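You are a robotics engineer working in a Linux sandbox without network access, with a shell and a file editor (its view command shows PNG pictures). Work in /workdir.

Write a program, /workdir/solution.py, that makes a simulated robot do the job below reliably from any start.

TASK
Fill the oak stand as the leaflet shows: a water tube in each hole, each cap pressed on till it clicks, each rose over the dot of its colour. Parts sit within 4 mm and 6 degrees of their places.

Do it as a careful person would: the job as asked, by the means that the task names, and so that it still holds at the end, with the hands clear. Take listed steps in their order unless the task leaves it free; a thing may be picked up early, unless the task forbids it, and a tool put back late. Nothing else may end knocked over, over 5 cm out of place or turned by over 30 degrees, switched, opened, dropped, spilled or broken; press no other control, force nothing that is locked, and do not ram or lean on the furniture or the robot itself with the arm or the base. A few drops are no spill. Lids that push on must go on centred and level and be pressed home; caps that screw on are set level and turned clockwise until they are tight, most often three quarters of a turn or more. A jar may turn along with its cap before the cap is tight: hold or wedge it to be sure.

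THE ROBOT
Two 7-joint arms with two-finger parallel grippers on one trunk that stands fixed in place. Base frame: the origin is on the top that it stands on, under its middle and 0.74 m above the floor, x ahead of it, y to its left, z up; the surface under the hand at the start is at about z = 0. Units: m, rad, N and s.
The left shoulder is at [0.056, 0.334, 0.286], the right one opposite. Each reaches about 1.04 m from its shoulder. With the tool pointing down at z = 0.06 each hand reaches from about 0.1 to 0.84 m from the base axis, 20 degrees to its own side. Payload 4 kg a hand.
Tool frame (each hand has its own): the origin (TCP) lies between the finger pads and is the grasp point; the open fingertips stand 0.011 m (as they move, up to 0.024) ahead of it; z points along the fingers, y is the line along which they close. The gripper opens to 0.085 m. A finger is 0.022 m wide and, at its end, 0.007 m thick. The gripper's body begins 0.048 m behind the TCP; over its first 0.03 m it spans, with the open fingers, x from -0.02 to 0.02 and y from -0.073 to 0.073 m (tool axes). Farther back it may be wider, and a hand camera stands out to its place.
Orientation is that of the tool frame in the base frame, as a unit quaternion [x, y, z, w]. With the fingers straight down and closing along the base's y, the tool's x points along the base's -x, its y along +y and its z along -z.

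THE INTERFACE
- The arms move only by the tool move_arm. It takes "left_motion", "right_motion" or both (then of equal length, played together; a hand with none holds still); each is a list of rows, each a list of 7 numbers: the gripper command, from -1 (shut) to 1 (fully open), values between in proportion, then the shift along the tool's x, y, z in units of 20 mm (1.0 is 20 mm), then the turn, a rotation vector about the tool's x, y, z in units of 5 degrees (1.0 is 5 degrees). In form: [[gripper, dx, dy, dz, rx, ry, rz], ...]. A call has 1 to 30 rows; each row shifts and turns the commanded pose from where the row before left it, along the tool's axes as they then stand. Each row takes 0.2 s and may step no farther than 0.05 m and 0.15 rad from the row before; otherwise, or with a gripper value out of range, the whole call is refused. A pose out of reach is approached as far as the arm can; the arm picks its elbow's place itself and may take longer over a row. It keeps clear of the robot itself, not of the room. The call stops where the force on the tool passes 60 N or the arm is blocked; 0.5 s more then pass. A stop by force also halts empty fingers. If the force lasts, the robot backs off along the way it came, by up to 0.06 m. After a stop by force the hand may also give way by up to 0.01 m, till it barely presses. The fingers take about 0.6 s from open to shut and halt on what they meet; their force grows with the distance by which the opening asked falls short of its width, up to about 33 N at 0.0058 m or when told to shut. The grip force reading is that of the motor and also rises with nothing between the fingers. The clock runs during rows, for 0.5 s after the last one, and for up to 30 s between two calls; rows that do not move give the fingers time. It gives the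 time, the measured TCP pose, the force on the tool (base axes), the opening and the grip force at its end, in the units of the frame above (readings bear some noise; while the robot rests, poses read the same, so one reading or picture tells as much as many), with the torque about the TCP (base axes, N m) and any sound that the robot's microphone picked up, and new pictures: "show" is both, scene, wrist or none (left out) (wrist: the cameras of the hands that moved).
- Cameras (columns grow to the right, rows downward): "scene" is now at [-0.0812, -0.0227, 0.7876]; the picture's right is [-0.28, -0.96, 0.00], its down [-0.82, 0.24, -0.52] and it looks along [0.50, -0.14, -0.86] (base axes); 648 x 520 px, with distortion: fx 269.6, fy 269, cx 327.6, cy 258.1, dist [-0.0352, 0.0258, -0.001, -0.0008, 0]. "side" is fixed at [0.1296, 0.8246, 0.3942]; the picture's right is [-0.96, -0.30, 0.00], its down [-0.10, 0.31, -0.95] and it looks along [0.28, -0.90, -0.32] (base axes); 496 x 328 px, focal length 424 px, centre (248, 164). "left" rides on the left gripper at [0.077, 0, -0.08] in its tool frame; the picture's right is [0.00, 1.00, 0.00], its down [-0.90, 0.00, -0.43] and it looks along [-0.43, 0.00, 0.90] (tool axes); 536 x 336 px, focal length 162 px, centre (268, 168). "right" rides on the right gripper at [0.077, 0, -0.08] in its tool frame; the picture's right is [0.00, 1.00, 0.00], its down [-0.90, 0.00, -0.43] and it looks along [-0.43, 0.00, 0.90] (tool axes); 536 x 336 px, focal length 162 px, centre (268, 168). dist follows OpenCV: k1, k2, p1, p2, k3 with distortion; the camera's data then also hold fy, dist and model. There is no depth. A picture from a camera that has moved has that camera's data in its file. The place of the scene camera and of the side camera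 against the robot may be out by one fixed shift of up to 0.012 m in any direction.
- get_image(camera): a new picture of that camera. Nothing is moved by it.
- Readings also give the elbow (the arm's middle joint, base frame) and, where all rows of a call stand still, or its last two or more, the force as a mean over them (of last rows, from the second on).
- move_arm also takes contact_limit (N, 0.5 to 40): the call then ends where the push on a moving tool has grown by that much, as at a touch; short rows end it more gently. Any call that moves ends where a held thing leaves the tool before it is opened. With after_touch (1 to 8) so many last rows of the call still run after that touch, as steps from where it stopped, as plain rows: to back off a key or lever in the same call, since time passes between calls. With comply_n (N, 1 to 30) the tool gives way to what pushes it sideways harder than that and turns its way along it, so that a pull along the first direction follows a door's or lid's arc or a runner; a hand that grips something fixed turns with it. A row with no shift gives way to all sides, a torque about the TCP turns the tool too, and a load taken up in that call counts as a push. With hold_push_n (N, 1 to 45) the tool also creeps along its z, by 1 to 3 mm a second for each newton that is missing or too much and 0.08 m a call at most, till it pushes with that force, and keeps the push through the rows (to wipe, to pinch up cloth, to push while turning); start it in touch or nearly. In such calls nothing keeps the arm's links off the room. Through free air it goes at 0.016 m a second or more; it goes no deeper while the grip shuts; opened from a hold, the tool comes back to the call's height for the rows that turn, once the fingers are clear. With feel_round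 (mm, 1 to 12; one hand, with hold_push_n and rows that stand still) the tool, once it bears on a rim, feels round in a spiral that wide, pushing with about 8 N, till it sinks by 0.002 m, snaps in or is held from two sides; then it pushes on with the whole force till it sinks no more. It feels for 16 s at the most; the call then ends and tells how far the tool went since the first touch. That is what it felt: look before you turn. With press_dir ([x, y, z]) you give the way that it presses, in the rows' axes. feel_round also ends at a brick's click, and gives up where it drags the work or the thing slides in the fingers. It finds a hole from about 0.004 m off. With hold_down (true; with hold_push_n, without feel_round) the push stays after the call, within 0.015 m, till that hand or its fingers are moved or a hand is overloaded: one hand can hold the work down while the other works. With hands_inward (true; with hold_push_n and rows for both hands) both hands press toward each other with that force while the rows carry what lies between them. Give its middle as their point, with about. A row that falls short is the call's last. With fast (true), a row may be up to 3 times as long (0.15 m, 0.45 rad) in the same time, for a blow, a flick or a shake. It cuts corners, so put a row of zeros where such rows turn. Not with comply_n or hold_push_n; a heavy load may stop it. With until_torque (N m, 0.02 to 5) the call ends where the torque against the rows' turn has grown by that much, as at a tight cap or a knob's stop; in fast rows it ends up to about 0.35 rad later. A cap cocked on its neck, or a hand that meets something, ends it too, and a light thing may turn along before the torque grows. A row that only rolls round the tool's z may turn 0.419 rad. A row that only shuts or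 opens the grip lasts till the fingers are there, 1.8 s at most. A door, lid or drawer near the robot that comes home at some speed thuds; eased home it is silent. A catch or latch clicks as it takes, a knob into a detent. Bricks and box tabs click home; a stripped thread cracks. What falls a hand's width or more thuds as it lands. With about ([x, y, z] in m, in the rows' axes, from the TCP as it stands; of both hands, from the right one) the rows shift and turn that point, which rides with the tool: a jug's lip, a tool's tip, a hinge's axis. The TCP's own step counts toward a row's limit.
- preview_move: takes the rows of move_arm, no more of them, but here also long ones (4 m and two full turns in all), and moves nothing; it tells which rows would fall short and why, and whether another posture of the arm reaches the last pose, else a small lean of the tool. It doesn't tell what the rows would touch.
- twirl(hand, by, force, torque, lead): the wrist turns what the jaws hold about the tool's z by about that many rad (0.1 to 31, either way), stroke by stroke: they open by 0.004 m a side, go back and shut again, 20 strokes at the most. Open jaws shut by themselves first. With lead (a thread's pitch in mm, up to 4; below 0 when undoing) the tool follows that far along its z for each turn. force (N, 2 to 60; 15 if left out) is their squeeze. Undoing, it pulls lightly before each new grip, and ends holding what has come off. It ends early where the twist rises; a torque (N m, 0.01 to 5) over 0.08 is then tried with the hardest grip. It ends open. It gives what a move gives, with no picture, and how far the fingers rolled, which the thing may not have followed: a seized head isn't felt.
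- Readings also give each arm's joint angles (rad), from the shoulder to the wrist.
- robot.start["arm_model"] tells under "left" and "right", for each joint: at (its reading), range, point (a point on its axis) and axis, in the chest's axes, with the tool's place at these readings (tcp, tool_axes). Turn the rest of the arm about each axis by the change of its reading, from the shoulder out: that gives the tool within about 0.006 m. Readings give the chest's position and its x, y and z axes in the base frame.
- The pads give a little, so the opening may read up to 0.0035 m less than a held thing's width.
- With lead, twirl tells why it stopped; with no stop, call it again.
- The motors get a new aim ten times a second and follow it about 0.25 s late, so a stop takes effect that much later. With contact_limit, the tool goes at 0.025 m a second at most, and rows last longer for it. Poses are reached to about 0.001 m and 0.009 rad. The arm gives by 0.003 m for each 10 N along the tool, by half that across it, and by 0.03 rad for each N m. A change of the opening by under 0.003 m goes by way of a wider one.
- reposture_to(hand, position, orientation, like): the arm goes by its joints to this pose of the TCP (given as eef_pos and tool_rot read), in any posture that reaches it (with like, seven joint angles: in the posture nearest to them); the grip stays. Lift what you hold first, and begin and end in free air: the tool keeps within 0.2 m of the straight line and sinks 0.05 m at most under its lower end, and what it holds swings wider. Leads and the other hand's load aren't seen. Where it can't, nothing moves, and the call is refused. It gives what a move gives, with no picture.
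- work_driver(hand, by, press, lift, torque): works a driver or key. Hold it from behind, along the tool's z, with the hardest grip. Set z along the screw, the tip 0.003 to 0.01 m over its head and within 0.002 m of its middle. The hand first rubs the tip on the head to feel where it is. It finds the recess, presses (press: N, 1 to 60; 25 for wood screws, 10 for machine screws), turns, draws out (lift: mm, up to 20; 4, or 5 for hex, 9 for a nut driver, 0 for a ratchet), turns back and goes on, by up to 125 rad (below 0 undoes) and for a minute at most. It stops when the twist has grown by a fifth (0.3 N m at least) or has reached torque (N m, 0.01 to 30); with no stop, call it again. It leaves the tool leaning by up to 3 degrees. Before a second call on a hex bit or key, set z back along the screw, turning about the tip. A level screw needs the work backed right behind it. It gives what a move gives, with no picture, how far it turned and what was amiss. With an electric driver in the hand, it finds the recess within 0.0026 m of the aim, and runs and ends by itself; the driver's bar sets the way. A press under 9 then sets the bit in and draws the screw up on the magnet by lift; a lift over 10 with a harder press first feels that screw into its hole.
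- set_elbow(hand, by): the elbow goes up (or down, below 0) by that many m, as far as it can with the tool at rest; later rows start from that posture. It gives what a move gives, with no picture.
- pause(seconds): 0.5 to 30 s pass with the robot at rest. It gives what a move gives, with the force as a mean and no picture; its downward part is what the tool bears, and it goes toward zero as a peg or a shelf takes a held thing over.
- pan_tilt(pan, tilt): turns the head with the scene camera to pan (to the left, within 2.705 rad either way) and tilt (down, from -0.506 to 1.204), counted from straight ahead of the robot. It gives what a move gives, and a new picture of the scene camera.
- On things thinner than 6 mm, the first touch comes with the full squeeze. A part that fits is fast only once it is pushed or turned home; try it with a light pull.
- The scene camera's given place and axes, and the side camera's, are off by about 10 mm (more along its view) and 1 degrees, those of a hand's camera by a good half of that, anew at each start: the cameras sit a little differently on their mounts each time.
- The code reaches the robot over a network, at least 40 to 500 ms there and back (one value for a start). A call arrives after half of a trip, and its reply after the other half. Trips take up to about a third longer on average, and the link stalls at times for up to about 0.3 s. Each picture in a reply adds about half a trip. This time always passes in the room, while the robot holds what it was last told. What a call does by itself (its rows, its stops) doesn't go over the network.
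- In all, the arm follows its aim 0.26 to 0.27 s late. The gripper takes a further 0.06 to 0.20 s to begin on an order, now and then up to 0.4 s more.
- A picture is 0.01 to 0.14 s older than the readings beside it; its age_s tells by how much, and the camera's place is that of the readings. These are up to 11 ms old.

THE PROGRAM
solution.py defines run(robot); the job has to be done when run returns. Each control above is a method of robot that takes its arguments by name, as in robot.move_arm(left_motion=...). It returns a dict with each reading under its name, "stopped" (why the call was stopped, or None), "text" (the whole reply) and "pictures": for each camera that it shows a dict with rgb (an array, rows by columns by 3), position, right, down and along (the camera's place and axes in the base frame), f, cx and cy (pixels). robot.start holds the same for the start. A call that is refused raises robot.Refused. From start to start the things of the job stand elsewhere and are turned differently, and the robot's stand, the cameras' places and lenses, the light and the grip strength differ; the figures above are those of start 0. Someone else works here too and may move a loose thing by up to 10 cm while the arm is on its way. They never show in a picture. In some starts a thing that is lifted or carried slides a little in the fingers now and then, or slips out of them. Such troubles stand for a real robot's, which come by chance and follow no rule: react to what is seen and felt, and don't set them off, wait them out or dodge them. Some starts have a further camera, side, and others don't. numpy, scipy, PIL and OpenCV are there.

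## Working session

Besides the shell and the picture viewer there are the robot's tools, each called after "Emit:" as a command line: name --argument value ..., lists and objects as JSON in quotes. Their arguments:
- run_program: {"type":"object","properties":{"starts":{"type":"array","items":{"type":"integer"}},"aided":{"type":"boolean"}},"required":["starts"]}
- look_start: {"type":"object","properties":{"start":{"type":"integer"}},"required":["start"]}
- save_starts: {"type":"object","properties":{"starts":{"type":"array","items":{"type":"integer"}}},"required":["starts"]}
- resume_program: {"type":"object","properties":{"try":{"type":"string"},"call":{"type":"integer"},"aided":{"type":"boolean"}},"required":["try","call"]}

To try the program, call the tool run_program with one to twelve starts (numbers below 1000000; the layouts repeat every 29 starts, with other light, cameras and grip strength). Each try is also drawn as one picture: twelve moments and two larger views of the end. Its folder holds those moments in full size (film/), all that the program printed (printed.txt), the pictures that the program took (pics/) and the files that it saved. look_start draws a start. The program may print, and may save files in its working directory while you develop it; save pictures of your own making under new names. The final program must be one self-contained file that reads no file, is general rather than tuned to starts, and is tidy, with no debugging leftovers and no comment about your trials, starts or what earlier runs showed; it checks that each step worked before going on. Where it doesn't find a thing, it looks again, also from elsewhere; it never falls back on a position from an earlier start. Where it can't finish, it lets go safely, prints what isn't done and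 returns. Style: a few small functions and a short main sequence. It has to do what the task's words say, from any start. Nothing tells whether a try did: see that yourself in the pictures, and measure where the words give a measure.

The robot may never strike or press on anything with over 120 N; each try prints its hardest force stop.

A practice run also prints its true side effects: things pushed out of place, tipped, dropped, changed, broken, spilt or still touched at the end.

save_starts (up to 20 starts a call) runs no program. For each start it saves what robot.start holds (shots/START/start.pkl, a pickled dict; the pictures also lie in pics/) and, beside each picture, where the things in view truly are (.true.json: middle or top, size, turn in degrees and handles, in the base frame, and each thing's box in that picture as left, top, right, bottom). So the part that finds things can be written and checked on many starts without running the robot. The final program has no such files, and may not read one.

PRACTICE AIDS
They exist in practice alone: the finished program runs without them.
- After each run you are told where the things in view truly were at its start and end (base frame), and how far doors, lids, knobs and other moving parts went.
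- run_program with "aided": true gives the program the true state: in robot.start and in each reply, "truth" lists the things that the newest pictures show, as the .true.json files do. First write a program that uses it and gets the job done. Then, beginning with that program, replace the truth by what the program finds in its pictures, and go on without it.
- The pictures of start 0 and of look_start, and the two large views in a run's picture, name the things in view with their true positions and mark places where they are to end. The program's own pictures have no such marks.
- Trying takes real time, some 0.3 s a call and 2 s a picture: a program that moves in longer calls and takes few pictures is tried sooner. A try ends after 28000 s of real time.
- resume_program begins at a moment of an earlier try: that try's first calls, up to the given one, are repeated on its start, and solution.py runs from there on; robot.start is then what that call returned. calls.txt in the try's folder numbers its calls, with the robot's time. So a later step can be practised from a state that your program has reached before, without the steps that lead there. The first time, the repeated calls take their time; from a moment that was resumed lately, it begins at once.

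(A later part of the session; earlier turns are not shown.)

View /workdir/v/a.png

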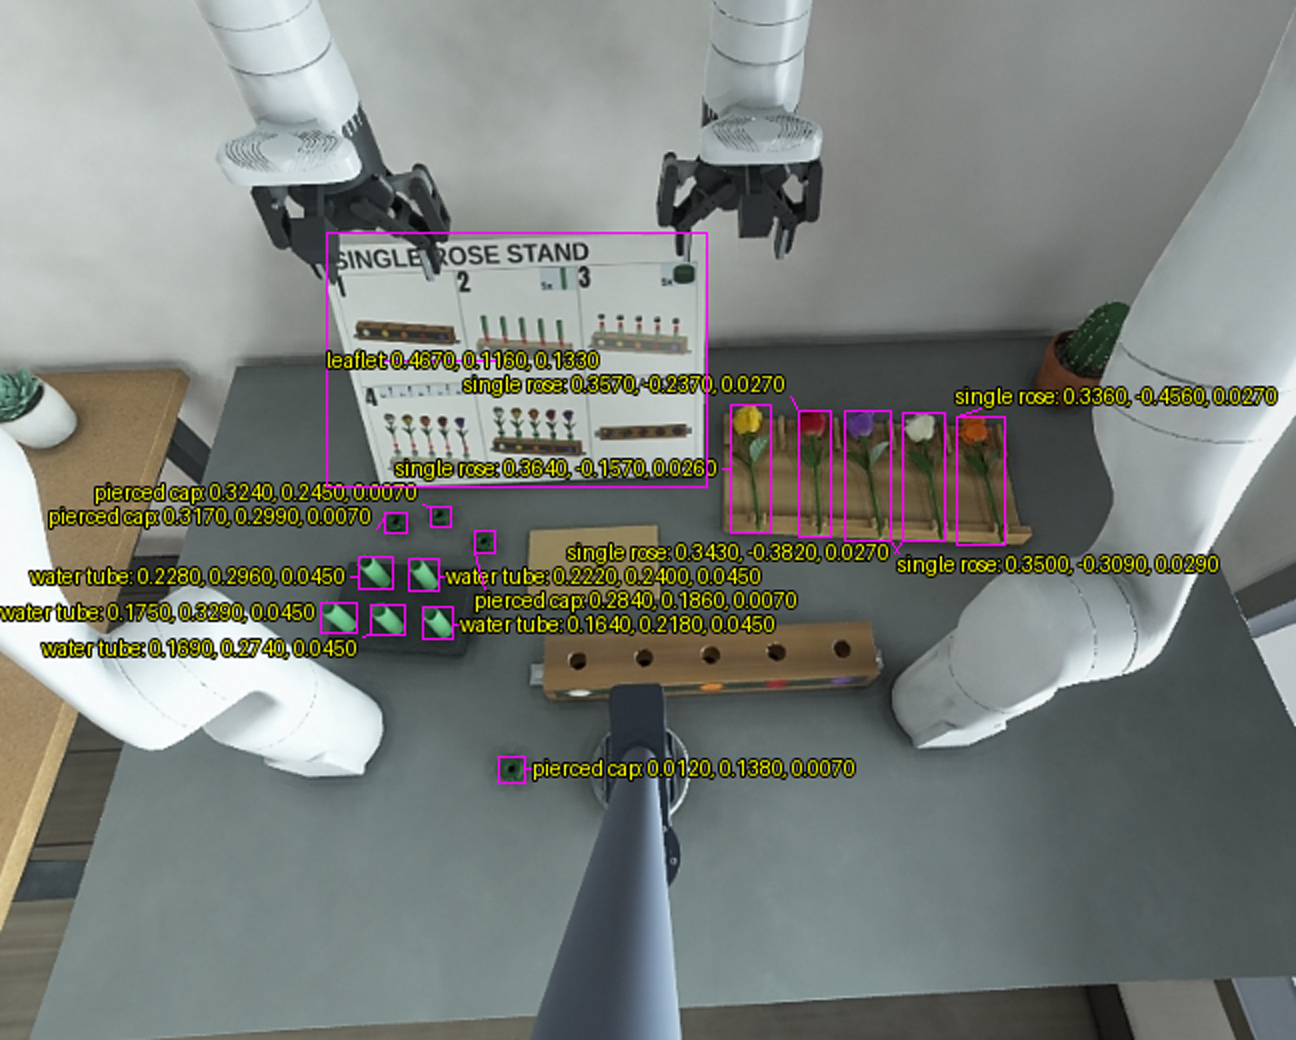

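```bash
cd /workdir; cat > base.py <<'E'
import numpy as np, pickle, time
from scipy.spatial.transform import Rotation as Rot
DOWN=np.diag([-1.,1,-1])
def Rz(a): return Rot.from_euler('z',a,degrees=True).as_matrix()
def Ry(a): return Rot.from_euler('y',a,degrees=True).as_matrix()
def Rx(a): return Rot.from_euler('x',a,degrees=True).as_matrix()
class B:
    def __init__(s,robot):
        s.r=robot; s.last=robot.start; s.g={'left':1.,'right':1.}; s.log=[]
    def pose(s,h): return np.array(s.last[h+'_eef_pos']),Rot.from_quat(s.last[h+'_tool_rot']).as_matrix()
    def rows(s,h,p,R,step=0.03,turn=0.12):
        p0,R0=s.pose(h); rv=Rot.from_matrix(R0.T@R).as_rotvec()
        n=max(1,int(np.ceil(max(np.linalg.norm(p-p0)/step,np.linalg.norm(rv)/turn))))
        out=[]
        for i in range(n):
            Ri=R0@Rot.from_rotvec(rv*i/n).as_matrix()
            out.append([s.g[h]]+list(Ri.T@(p-p0)/n/0.02)+list(np.degrees(rv/n)/5))
        return out
    def go(s,h,p,R,show='none',step=0.03,turn=0.12,**k):
        p=np.array(p,float); rows=s.rows(h,p,R,step,turn)
        for i in range(0,len(rows),30):
            s.last=s.r.move_arm(**{h+'_motion':rows[i:i+30]},show=show if i+30>=len(rows) else 'none',**k)
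            if s.last['stopped']: break
        p1,R1=s.pose(h)
        print(h,'go',np.round(p,4),'err',np.round((p1-p)*1000,1),np.round(Rot.from_matrix(R1@R.T).as_rotvec(degrees=True),2),'F',s.last[h+'_force'],'op',s.last[h+'_opening'],'q',s.last[h+'_joint angles'],s.last['stopped'],{k:v for k,v in s.last.items() if 'sound' in k},'t',s.last['time'])
        return s.last
    def grip(s,h,w,n=2):
        s.g[h]=float(np.clip(w/0.085*2-1,-1,1))
        s.last=s.r.move_arm(**{h+'_motion':[[s.g[h],0,0,0,0,0,0]]*n},show='none')
        print(h,'grip',w,s.last[h+'_opening'],s.last[h+'_grip_force'],s.last[h+'_force'],s.last['stopped'])
    def snap(s,cam,tag=''):
        r=s.r.get_image(camera=cam)
        s.log.append((cam,tag,r,{k:v for k,v in s.last.items() if k not in('pictures','truth')})); return r
    def save(s): pickle.dump(s.log,open('log.pkl','wb'))
E
cat > body.py <<'E'
def run(robot):
    b=B(robot)
    print([a for a in dir(robot) if not a.startswith('_')])
    print(robot.start.keys()); print(type(robot.start.get('truth')))
    b.go('right',[0.36,-0.33,0.2],DOWN)
    r=b.snap('right','roses'); print(r.keys(), r['text'])
    b.go('left',[0.27,0.25,0.2],DOWN); b.snap('left','rack')
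    b.go('left',[0.225,0.193,0.11],DOWN); b.snap('left','tube')
    b.go('left',[0.225,0.193,0.2],DOWN)
    b.go('left',[0.26,0.0,0.2],DOWN); b.snap('left','stand')
    b.go('left',[0.26,0.0,0.09],DOWN); b.snap('left','stand')
    b.go('left',[0.26,0.0,0.2],DOWN)
    b.go('left',[0.354,0.212,0.2],DOWN)
    b.go('left',[0.354,0.212,0.04],DOWN); b.snap('left','cap')
    b.go('left',[0.32,0.17,0.2],DOWN)
    b.go('left',[0.38,0.17,0.2],Ry(-20)@DOWN); b.snap('left','leaflet')
    b.go('left',[0.3,0.17,0.25],DOWN)
    b.go('right',[0.40,-0.33,0.1],Rz(21)@DOWN); b.snap('right','roses')
    b.go('right',[0.37,-0.27,0.075],Rz(21)@DOWN); b.snap('right','roses')
    b.go('right',[0.40,-0.33,0.2],DOWN)
    for p,R in [([0.2,0.1,0.05],DOWN),([0.142,0.331,0.03],DOWN),([0.063,0.401,0.03],DOWN),([0.012,0.138,0.03],DOWN),([0.09,0.0,0.03],DOWN)]:
        rows=b.rows('left',np.array(p),R)
        r=robot.preview_move(left_motion=rows); print(p,{k:v for k,v in r.items() if k in('text',)}, r.keys())
    b.save()
E
cat base.py body.py > solution.py
```

```text
(no output)
```

Emit:
run_program --starts '[0]' --aided true

```text
start 0: the program ran to its end; ended at 29 s after 29 calls; force stops 0; side effects: none; picture: runs/004_start0/film.png
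truly, at the start (base frame, m): water tube middle [0.23, 0.304, 0.045], turned -92.0 degrees; single rose middle [0.435, -0.399, 0.027], turned -69.0 degrees; water tube middle [0.228, 0.248, 0.045], turned -92.0 degrees; single rose middle [0.353, -0.188, 0.026], turned -62.0 degrees; water tube middle [0.225, 0.193, 0.045], turned -92.0 degrees; single rose middle [0.462, -0.468, 0.027], turned -67.0 degrees; water tube middle [0.285, 0.274, 0.045], turned -92.0 degrees; single rose middle [0.382, -0.262, 0.027], turned -70.0 degrees; water tube middle [0.282, 0.218, 0.045], turned -92.0 degrees; single rose middle [0.408, -0.33, 0.029], turned -65.0 degrees; pierced cap middle [0.165, 0.078, 0.007], turned 11.0 degrees; pierced cap middle [0.438, 0.048, 0.007], turned 144.0 degrees; pierced cap middle [0.354, 0.212, 0.007], turned 131.0 degrees; pierced cap middle [0.152, 0.278, 0.007], turned 107.0 degrees; pierced cap middle [0.268, -0.052, 0.007], turned 12.0 degrees; stem rest middle [0.415, -0.328, 0.018], turned -69.0 degrees
truly, at the end (base frame, m): water tube middle [0.23, 0.304, 0.045], turned -92.0 degrees; single rose middle [0.435, -0.399, 0.027], turned -69.0 degrees; water tube middle [0.228, 0.248, 0.045], turned -92.0 degrees; single rose middle [0.353, -0.188, 0.026], turned -62.0 degrees; water tube middle [0.225, 0.193, 0.045], turned -92.0 degrees; single rose middle [0.462, -0.468, 0.027], turned -67.0 degrees; water tube middle [0.285, 0.274, 0.045], turned -92.0 degrees; single rose middle [0.382, -0.262, 0.027], turned -70.0 degrees; water tube middle [0.282, 0.218, 0.045], turned -92.0 degrees; single rose middle [0.408, -0.33, 0.029], turned -65.0 degrees; pierced cap middle [0.165, 0.078, 0.007], turned 11.0 degrees; pierced cap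 middle [0.438, 0.048, 0.007], turned 144.0 degrees; pierced cap middle [0.354, 0.212, 0.007], turned 131.0 degrees; pierced cap middle [0.152, 0.278, 0.007], turned 107.0 degrees; pierced cap middle [0.268, -0.052, 0.007], turned 12.0 degrees; stem rest middle [0.415, -0.328, 0.018], turned -69.0 degrees
-0.902, 2.257, 1.084, 0.665, 1.676] None {} t 17.8
left go [0.32 0.17 0.2 ] err [ 1.2 -0.7  0.4] [ 0.11 -0.11  0.34] F [0.4, 0.1, -0.6] op 0.0851 q [-0.48, 0.485, -1.4, 2.065, 0.557, 1.059, 1.943] None {} t 19.9
left go [0.38 0.17 0.2 ] err [-0.9 -0.9 -0.7] [-0.03  0.42 -0.47] F [-0.3, -0.3, -0.1] op 0.0851 q [-0.431, 0.316, -1.286, 2.201, 0.833, 0.775, 1.752] None {} t 21.3
left go [0.3  0.17 0.25] err [ 0.4 -0.9  0.4] [ 0.   -0.23  0.11] F [-0.4, -0.9, -0.5] op 0.0851 q [-0.656, 0.391, -1.595, 2.005, 0.429, 1.176, 2.026] None {} t 23.0
right go [ 0.4  -0.33  0.1 ] err [ 0.2  0.3 -0.6] [ 0.02 -0.11 -0.13] F [1.0, 0.5, 0.7] op 0.0851 q [-0.49, 0.504, -0.656, 2.135, 0.504, 0.656, 2.991] None {} t 24.6
right go [ 0.37  -0.27   0.075] err [-0.6 -0.5  0.2] [ 0.    0.   -0.13] F [0.3, -0.4, 1.1] op 0.0851 q [-0.332, 0.548, -0.695, 2.234, 0.667, 0.571, 2.632] None {} t 26.3
right go [ 0.4  -0.33  0.2 ] err [ 2.1  0.6 -0.6] [0.23 0.23 0.46] F [0.2, 1.1, -0.3] op 0.0851 q [-0.688, 0.335, -0.866, 1.972, 0.302, 0.972, 2.826] None {} t 28.2
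[0.2, 0.1, 0.05] {'text': 'every row is in reach'} dict_keys(['stopped', 'text', 'every row is in reach', 'truth', 'pictures'])
[0.142, 0.331, 0.03] {'text': 'left hand would fall short: row 6, 7, 8, 9, 10, 11 (row 6: joint 4 at its end (1 is at the shoulder); short by 0.006 m and 0.0 rad; no clear posture reaches the last pose from here)'} dict_keys(['stopped', 'text', 'left hand would fall short', 'truth', 'pictures'])
[0.063, 0.401, 0.03] {'text': 'left hand would fall short: row 7, 8, 9, 10, 11, 12, 13, 14 (row 7: joint 4 at its end (1 is at the shoulder); short by 0.03 m and 0.0 rad; no clear posture reaches the last pose from here)'} dict_keys(['stopped', 'text', 'left hand would fall short', 'truth', 'pictures'])
[0.012, 0.138, 0.03] {'text': 'left hand would fall short: row 9, 10, 11, 12, 13 (row 9: joint 4 at its end (1 is at the shoulder); short by 0.027 m and 0.0 rad; no clear posture reaches the last pose from here; it does with the tool turned by [0.192, 0.192, 0.0] rad about the base axes)'} dict_keys(['stopped', 'text', 'left hand would fall short', 'truth', 'pictures'])
[0.09, 0.0, 0.03] {'text': "left hand would fall short: row 12 (row 12: the arm would meet the robot's body; short by 0.023 m and 0.0 rad; no clear posture reaches the last pose from here; it does with the tool turned by [-0.192, 0.192, 0.0] rad about the base axes)"} dict_keys(['stopped', 'text', 'left hand would fall short', 'truth', 'pictures'])
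```

```bash
cd /workdir/runs/004_start0; ls -la . pics film; head -c 6000 printed.txt; head -8 calls.txt
```

```text
.:
total 5900
drwxr-xr-x 4 agent agent    4096 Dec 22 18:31 .
drwxr-xr-x 4 agent agent    4096 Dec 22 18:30 ..
-rw-r--r-- 1 agent agent     564 Jan  1  1970 calls.txt
drwxr-xr-x 2 agent agent    4096 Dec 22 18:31 film
-rw-r--r-- 1 agent agent 1100590 Jan  1  1970 film.png
-rw-r--r-- 1 agent agent 4903721 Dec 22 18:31 log.pkl
drwxr-xr-x 2 agent agent    4096 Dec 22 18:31 pics
-rw-r--r-- 1 agent agent    4420 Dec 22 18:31 printed.txt
-rw-r--r-- 1 agent agent    3371 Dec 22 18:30 solution.py

film:
total 2296
drwxr-xr-x 2 agent agent   4096 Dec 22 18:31 .
drwxr-xr-x 4 agent agent   4096 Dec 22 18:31 ..
-rw-r--r-- 1 agent agent 210162 Jan  1  1970 00_0s.png
-rw-r--r-- 1 agent agent 189589 Jan  1  1970 01_6s.png
-rw-r--r-- 1 agent agent 189589 Jan  1  1970 02_6s.png
-rw-r--r-- 1 agent agent 187214 Jan  1  1970 03_12s.png
-rw-r--r-- 1 agent agent 187214 Jan  1  1970 04_12s.png
-rw-r--r-- 1 agent agent 189400 Jan  1  1970 05_18s.png
-rw-r--r-- 1 agent agent 189400 Jan  1  1970 06_18s.png
-rw-r--r-- 1 agent agent 191280 Jan  1  1970 07_23s.png
-rw-r--r-- 1 agent agent 191280 Jan  1  1970 08_23s.png
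-rw-r--r-- 1 agent agent 192526 Jan  1  1970 09_28s.png
-rw-r--r-- 1 agent agent 192526 Jan  1  1970 10_28s.png
-rw-r--r-- 1 agent agent 202259 Jan  1  1970 11_29s.png

pics:
total 3272
drwxr-xr-x 2 agent agent   4096 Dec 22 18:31 .
drwxr-xr-x 4 agent agent   4096 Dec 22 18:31 ..
-rw-r--r-- 1 agent agent    195 Jan  1  1970 000_left.json
-rw-r--r-- 1 agent agent 254039 Jan  1  1970 000_left.png
-rw-r--r-- 1 agent agent    196 Jan  1  1970 000_right.json
-rw-r--r-- 1 agent agent 248932 Jan  1  1970 000_right.png
-rw-r--r-- 1 agent agent    279 Jan  1  1970 000_scene.json
-rw-r--r-- 1 agent agent 420364 Jan  1  1970 000_scene.png
-rw-r--r-- 1 agent agent    198 Jan  1  1970 000_side.json
-rw-r--r-- 1 agent agent 233210 Jan  1  1970 000_side.png
-rw-r--r-- 1 agent agent    197 Jan  1  1970 002_right.json
-rw-r--r-- 1 agent agent 235400 Jan  1  1970 002_right.png
-rw-r--r-- 1 agent agent    195 Jan  1  1970 004_left.json
-rw-r--r-- 1 agent agent 241942 Jan  1  1970 004_left.png
-rw-r--r-- 1 agent agent    194 Jan  1  1970 007_left.json
-rw-r--r-- 1 agent agent 232291 Jan  1  1970 007_left.png
-rw-r--r-- 1 agent agent    193 Jan  1  1970 010_left.json
-rw-r--r-- 1 agent agent 244078 Jan  1  1970 010_left.png
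-rw-r--r-- 1 agent agent    194 Jan  1  1970 013_left.json
-rw-r--r-- 1 agent agent 227438 Jan  1  1970 013_left.png
-rw-r--r-- 1 agent agent    195 Jan  1  1970 018_left.json
-rw-r--r-- 1 agent agent 213195 Jan  1  1970 018_left.png
-rw-r--r-- 1 agent agent    197 Jan  1  1970 021_left.json
-rw-r--r-- 1 agent agent 238118 Jan  1  1970 021_left.png
-rw-r--r-- 1 agent agent    198 Jan  1  1970 025_right.json
-rw-r--r-- 1 agent agent 237469 Jan  1  1970 025_right.png
-rw-r--r-- 1 agent agent    198 Jan  1  1970 027_right.json
-rw-r--r-- 1 agent agent 234450 Jan  1  1970 027_right.png
['Refused', 'start']
dict_keys(['stopped', 'text', 'time', 'left_eef_pos', 'left_tool_rot', 'left_force', 'left_torque', 'left_opening', 'left_grip_force', 'left_joint angles', 'left_elbow', 'right_eef_pos', 'right_tool_rot', 'right_force', 'right_torque', 'right_opening', 'right_grip_force', 'right_joint angles', 'right_elbow', 'chest position', 'chest axes', 'head pan, tilt', 'truth', 'pictures', 'arm_model'])
<class 'list'>
right go [ 0.36 -0.33  0.2 ] err [-0.9 -0.9  0.7] [0.11 0.   0.  ] F [0.1, 0.0, 0.5] op 0.0851 q [-0.496, 0.157, -0.548, 2.098, 0.099, 0.911, 3.033] None {} t 2.0
dict_keys(['stopped', 'text', 'taken', 'truth', 'pictures']) taken
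left go [0.27 0.25 0.2 ] err [-0.5 -0.1  0.3] [ 0.11 -0.11  0.11] F [-0.3, 0.4, 0.0] op 0.0851 q [-0.974, 0.539, -1.82, 2.271, 0.597, 1.098, 1.955] None {} t 4.4
left go [0.225 0.193 0.11 ] err [0.8 0.5 0.5] [ 0.23  0.23 -0.34] F [0.1, 0.4, 0.2] op 0.0851 q [-0.288, 0.476, -1.269, 2.47, 0.77, 0.679, 1.552] None {} t 6.1
left go [0.225 0.193 0.2  ] err [-1.5  0.3 -1. ] [-0.34 -0.23  0.34] F [-0.2, 0.0, -0.9] op 0.0851 q [-0.785, 0.431, -1.84, 2.302, 0.494, 1.012, 1.782] None {} t 7.9
left go [0.26 0.   0.2 ] err [-1.3 -0.5 -0.8] [ 0.23  0.23 -0.23] F [-0.8, -0.1, 0.4] op 0.0851 q [0.253, 0.576, -1.155, 1.84, 0.583, 1.124, 1.525] None {} t 10.0
left go [0.26 0.   0.09] err [ 1.9 -0.  -0.1] [ 0.11  0.23 -0.23] F [-0.8, 0.0, -0.1] op 0.0851 q [0.387, 0.733, -0.951, 1.986, 0.799, 0.857, 1.358] None {} t 11.7
left go [0.26 0.   0.2 ] err [-0.4  0.7  2.1] [-0.23 -0.46  0.34] F [0.5, 0.4, 0.4] op 0.0851 q [0.25, 0.555, -1.147, 1.847, 0.572, 1.114, 1.529] None {} t 13.5
left go [0.354 0.212 0.2  ] err [ 0.1  0.6 -2.1] [-0.46  0.23  0.23] F [0.7, -0.3, 0.2] op 0.0851 q [-0.628, 0.531, -1.398, 2.042, 0.593, 1.077, 2.087] None {} t 15.8
left go [0.354 0.212 0.04 ] err [-0.5  1.6  0.2] [ 0.34 -0.23 -0.34] F [-0.3, 0.4, -0.3] op 0.0851 q [-0.25, 0.759, -0.902, 2.257, 1.084, 0.665, 1.676] None {} t 17.8
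left go [0.32 0.17 0.2 ] err [ 1.2 -0.7  0.4] [ 0.11 -0.11  0.34] F [0.4, 0.1, -0.6] op 0.0851 q [-0.48, 0.485, -1.4, 2.065, 0.557, 1.059, 1.943] None {} t 19.9
left go [0.38 0.17 0.2 ] err [-0.9 -0.9 -0.7] [-0.03  0.42 -0.47] F [-0.3, -0.3, -0.1] op 0.0851 q [-0.431, 0.316, -1.286, 2.201, 0.833, 0.775, 1.752] None {} t 21.3
left go [0.3  0.17 0.25] err [ 0.4 -0.9  0.4] [ 0.   -0.23  0.11] F [-0.4, -0.9, -0.5] op 0.0851 q [-0.656, 0.391, -1.595, 2.005, 0.429, 1.176, 2.026] None {} t 23.0
right go [ 0.4  -0.33  0.1 ] err [ 0.2  0.3 -0.6] [ 0.02 -0.11 -0.13] F [1.0, 0.5, 0.7] op 0.0851 q [-0.49, 0.504, -0.656, 2.135, 0.504, 0.656, 2.991] None {} t 24.6
right go [ 0.37  -0.27   0.075] err [-0.6 -0.5  0.2] [ 0.    0.   -0.13] F [0.3, -0.4, 1.1] op 0.0851 q [-0.332, 0.548, -0.695, 2.234, 0.667, 0.571, 2.632] None {} t 26.3
right go [ 0.4  -0.33  0.2 ] err [ 2.1  0.6 -0.6] [0.23 0.23 0.46] F [0.2, 1.1, -0.3] op 0.0851 q [-0.688, 0.335, -0.866, 1.972, 0.302, 0.972, 2.826] None {} t 28.2
[0.2, 0.1, 0.05] {'text': 'every row is in reach'} dict_keys(['stopped', 'text', 'every row is in reach', 'truth', 'pictures'])
[0.142, 0.331, 0.03] {'text': 'left hand would fall short: row 6, 7, 8, 9, 10, 11 (row 6: joint 4 at its end (1 is at the shoulder); short by 0.006 m and 0.0 rad; no clear posture reaches the last pose from here)'} dict_keys(['stopped', 'text', 'left hand would fall short', 'truth', 'pictures'])
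[0.063, 0.401, 0.03] {'text': 'left hand would fall short: row 7, 8, 9, 10, 11, 12, 13, 14 (row 7: joint 4 at its end (1 is at the shoulder); short by 0.03 m and 0.0 rad; no clear posture reaches the last pose from here)'} dict_keys(['stopped', 'text', 'left hand would fall short', 'truth', 'pictures'])
[0.012, 0.138, 0.03] {'text': 'left hand would fall short: row 9, 10, 11, 12, 13 (row 9: joint 4 at its end (1 is at the shoulder); short by 0.027 m and 0.0 rad; no clear posture reaches the last pose from here; it does with the tool turned by [0.192, 0.192, 0.0] rad about the base axes)'} dict_keys(['stopped', 'text', 'left hand would fall short', 'truth', 'pictures'])
[0.09, 0.0, 0.03] {'text': "left hand would fall short: row 12 (row 12: the arm would meet the robot's body; short by 0.023 m and 0.0 rad; no clear posture reaches the last pose from here; it does with the tool turned by [-0.192, 0.192, 0.0] rad about the base axes)"} dict_keys(['stopped', 'text', 'left hand would fall short', 'truth', 'pictures'])
1 2.0 s move_arm
2 2.2 s get_image
3 4.4 s move_arm
4 4.6 s get_image
5 6.1 s move_arm
6 6.3 s get_image
7 7.9 s move_arm
8 10.0 s move_arm
```

```bash
cd /workdir; cat > tile.py <<'E'
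import sys,cv2,numpy as np
out=sys.argv[1]; s=float(sys.argv[2]); cols=int(sys.argv[3]); ims=[]
for p in sys.argv[4:]:
    crop=None
    if '@' in p: p,c=p.split('@'); crop=list(map(int,c.split(',')))
    im=cv2.imread(p)
    if crop: im=im[crop[1]:crop[3],crop[0]:crop[2]]
    im=cv2.resize(im,None,fx=s,fy=s,interpolation=cv2.INTER_CUBIC if s>=1 else cv2.INTER_AREA)
    cv2.putText(im,p.split('/')[-1][:-4],(3,14),0,0.5,(0,0,255),1); ims.append(im)
H=max(i.shape[0] for i in ims);W=max(i.shape[1] for i in ims)
ims=[cv2.copyMakeBorder(i,0,H-i.shape[0],0,W-i.shape[1],0) for i in ims]
while len(ims)%cols: ims.append(ims[0]*0)
cv2.imwrite(out,np.vstack([np.hstack(ims[i:i+cols]) for i in range(0,len(ims),cols)]))
E
P=runs/004_start0/pics; python3 tile.py v/a.png 1.7 2 $P/004_left.png $P/007_left.png $P/010_left.png $P/013_left.png $P/018_left.png $P/002_right.png; python3 tile.py v/b.png 2.5 1 $P/025_right.png $P/027_right.png;  python3 tile.py v/c.png 4 1 $P/021_left.png@100,60,480,300
```

```text
(no output)
```

View /workdir/v/a.png

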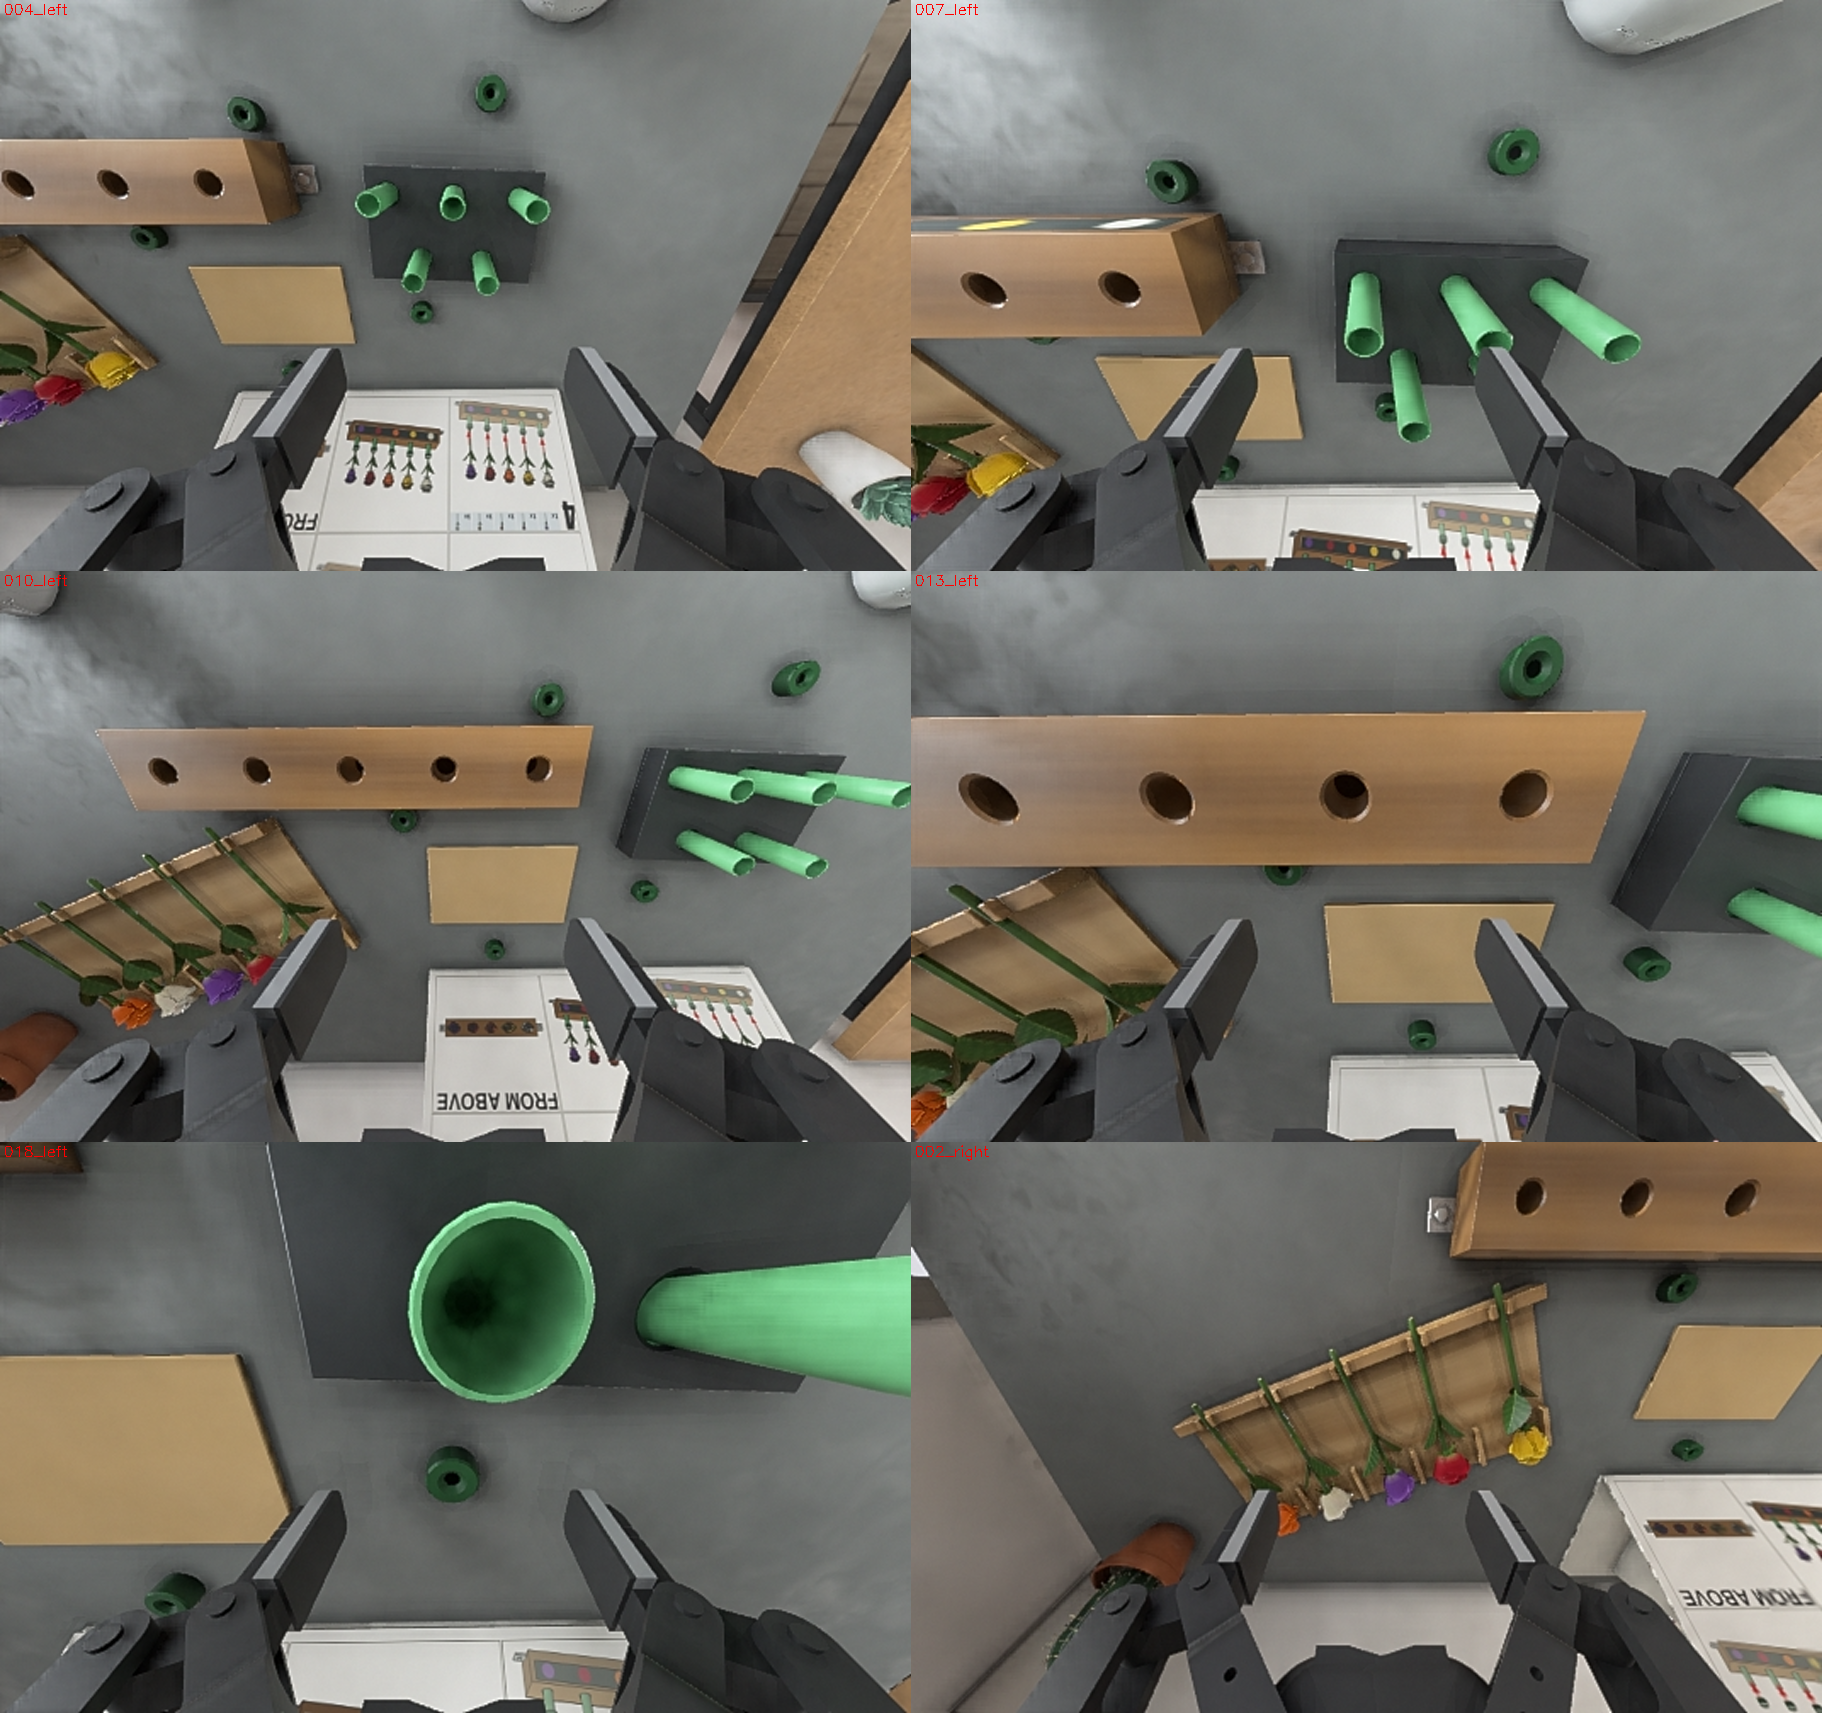

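View /workdir/v/b.png

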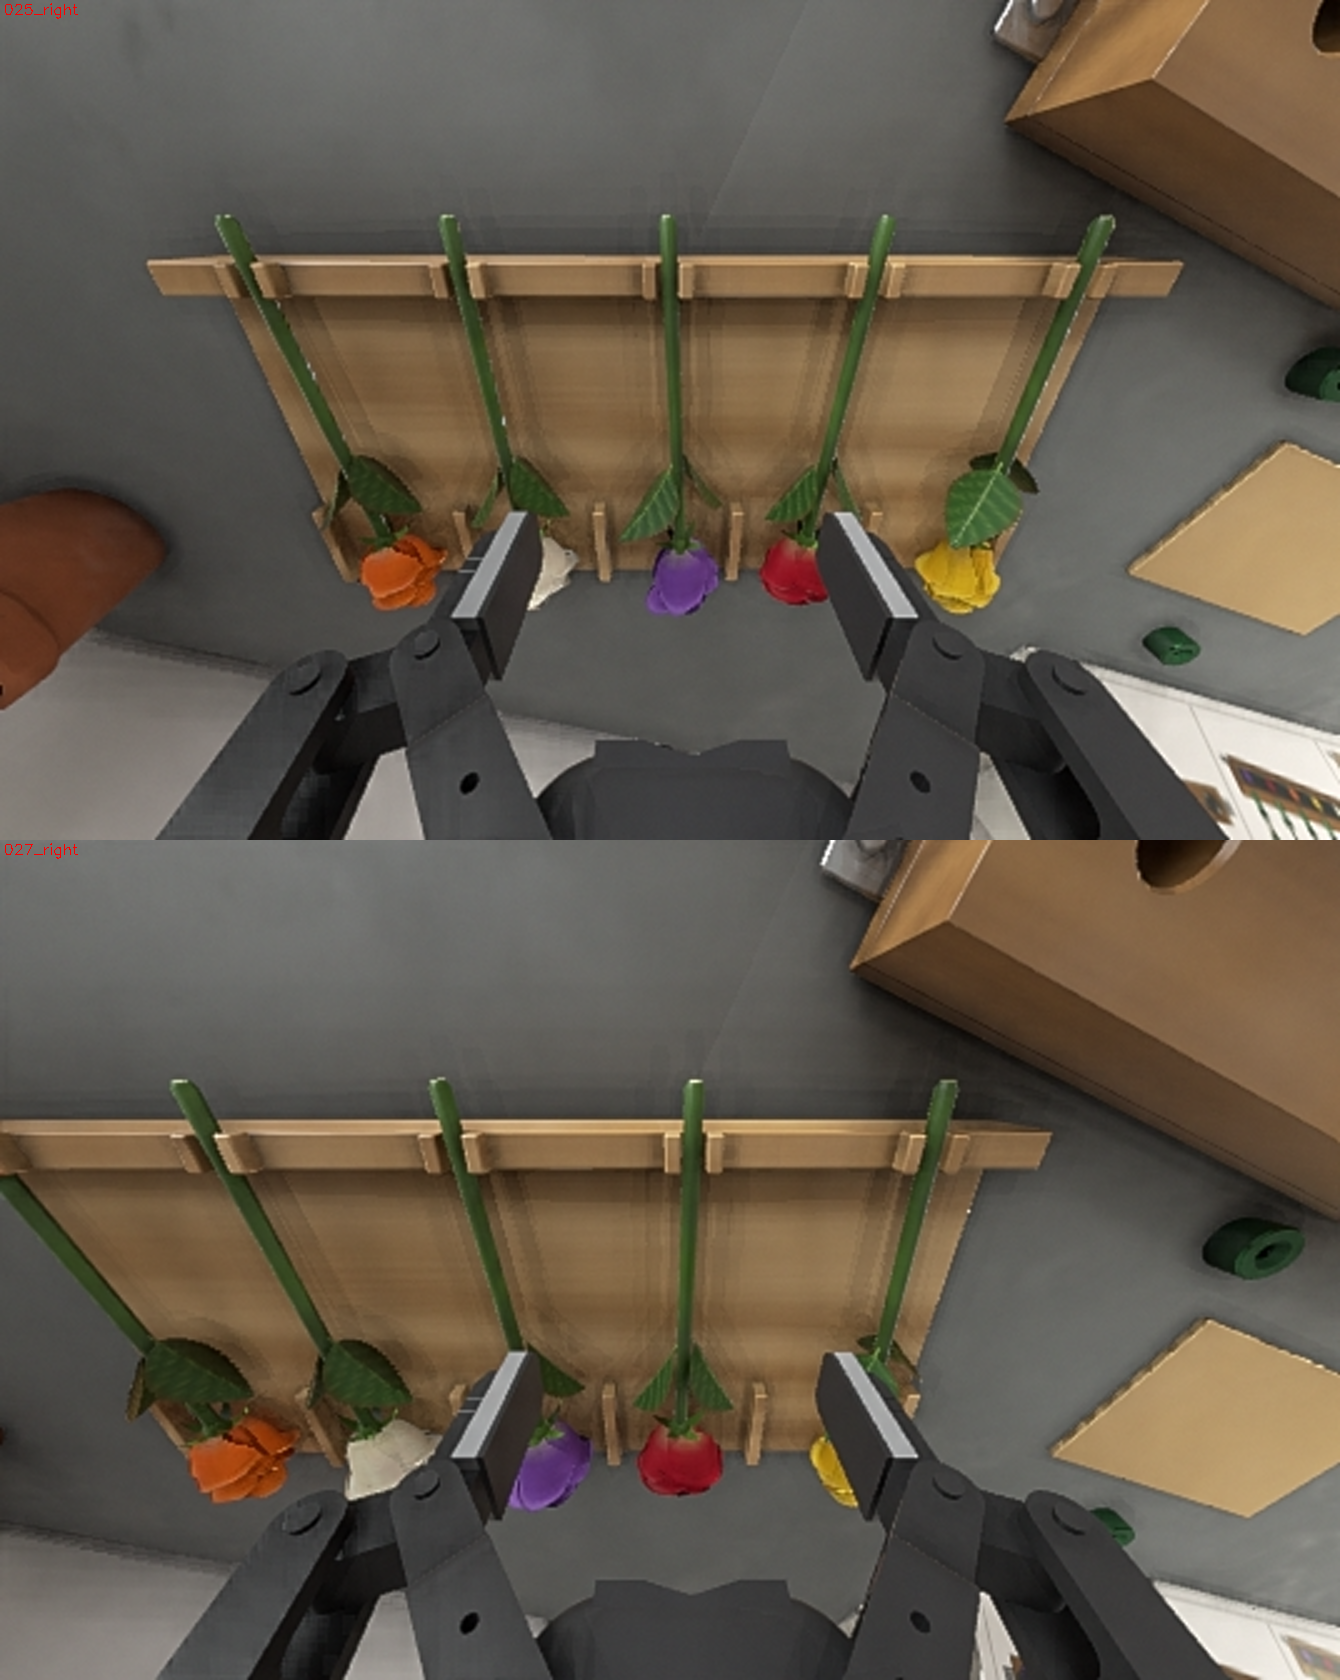

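View /workdir/v/c.png

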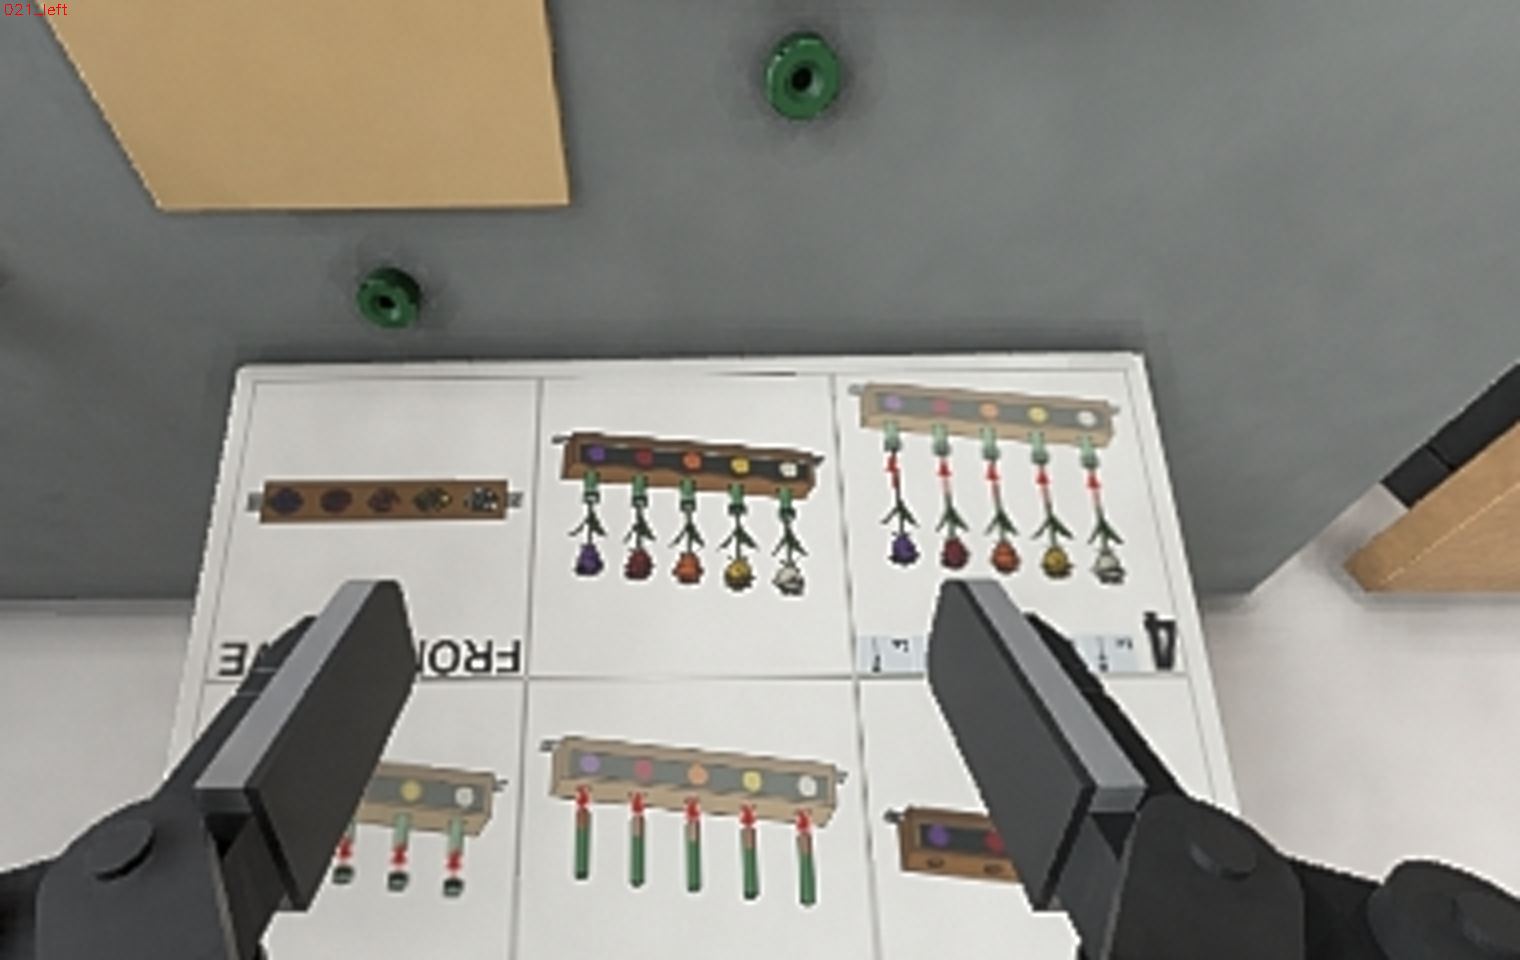

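```bash
cd /workdir; cat > e1.py <<'E'
import pickle,numpy as np,cv2
from scipy.spatial.transform import Rotation as Rot
from scipy.optimize import least_squares
L=pickle.load(open('runs/004_start0/log.pkl','rb'))
for cam,tag,r,last in L:
    p=r['pictures'][cam]; R=Rot.from_quat(last[cam+'_tool_rot']).as_matrix(); t=np.array(last[cam+'_eef_pos'])
    C=np.array([p['right'],p['down'],p['along']]).T
    print(cam,tag,np.round(R.T@(p['position']-t),4),np.round((R.T@C).T.ravel(),4),p['age_s'],last[cam+'_tool_rot'])
def rect(p,z,x0,x1,y0,y1,res=0.0005):
    xs=np.arange(x1,x0,-res); ys=np.arange(y1,y0,-res)
    X,Y=np.meshgrid(xs,ys,indexing='ij'); P=np.dstack([X,Y,0*X+z])-p['position']
    u=P@p['right']/(P@p['along'])*p['f']+p['cx']-.5; v=P@p['down']/(P@p['along'])*p['f']+p['cy']-.5
    return cv2.remap(p['rgb'],u.astype('f4'),v.astype('f4'),cv2.INTER_CUBIC)
ims=[rect(L[i][2]['pictures']['left'],0.055,0.16,0.28,-0.3,0.15,0.0004) for i in (3,4,1)]
cv2.imwrite('v/a.png',np.vstack(ims)[...,::-1])
E
python3 e1.py
```

```text
right roses [ 0.0762  0.0008 -0.0802] [ 7.000e-04  1.000e+00  3.000e-04 -9.025e-01  8.000e-04 -4.308e-01
 -4.308e-01  1.000e-04  9.025e-01] 0.053 [0.0, 1.0, 0.001, 0.0]
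left rack [ 0.0774  0.0006 -0.0804] [ 2.000e-04  1.000e+00  1.000e-04 -9.028e-01  3.000e-04 -4.301e-01
 -4.301e-01  0.000e+00  9.028e-01] 0.055 [-0.001, 1.0, 0.001, 0.001]
left tube [ 0.0772  0.0006 -0.0802] [ 0.002   1.      0.0026 -0.9026  0.0029 -0.4305 -0.4305 -0.0015  0.9026] 0.029 [0.003, 1.0, 0.002, -0.002]
left stand [ 0.0775  0.001  -0.0801] [ 2.100e-03  1.000e+00  1.600e-03 -9.021e-01  2.500e-03 -4.316e-01
 -4.316e-01 -5.000e-04  9.021e-01] 0.046 [0.002, 1.0, 0.002, -0.002]
left stand [ 0.0772  0.0002 -0.0806] [ 1.900e-03  1.000e+00  6.000e-04 -9.018e-01  2.100e-03 -4.320e-01
 -4.320e-01  3.000e-04  9.018e-01] 0.053 [0.002, 1.0, 0.001, -0.002]
left cap [ 0.0773  0.     -0.0804] [ 3.300e-03  1.000e+00 -1.000e-04 -9.029e-01  2.800e-03 -4.298e-01
 -4.298e-01  1.500e-03  9.029e-01] 0.044 [0.003, 1.0, 0.003, 0.002]
left leaflet [ 0.0773  0.0003 -0.0805] [ 0.0022  1.     -0.001  -0.9027  0.0016 -0.4302 -0.4302  0.002   0.9027] 0.051 [0.004, 0.985, -0.001, 0.17]
right roses [ 0.0761 -0.0001 -0.0799] [ 1.800e-03  1.000e+00 -2.600e-03 -9.029e-01  5.000e-04 -4.297e-01
 -4.296e-01  3.200e-03  9.029e-01] 0.053 [-0.181, 0.983, 0.0, 0.001]
right roses [ 0.0757 -0.0001 -0.08  ] [ 1.100e-03  1.000e+00 -1.300e-03 -9.021e-01  5.000e-04 -4.314e-01
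 -4.314e-01  1.700e-03  9.022e-01] 0.053 [-0.181, 0.983, 0.0, 0.0]
```

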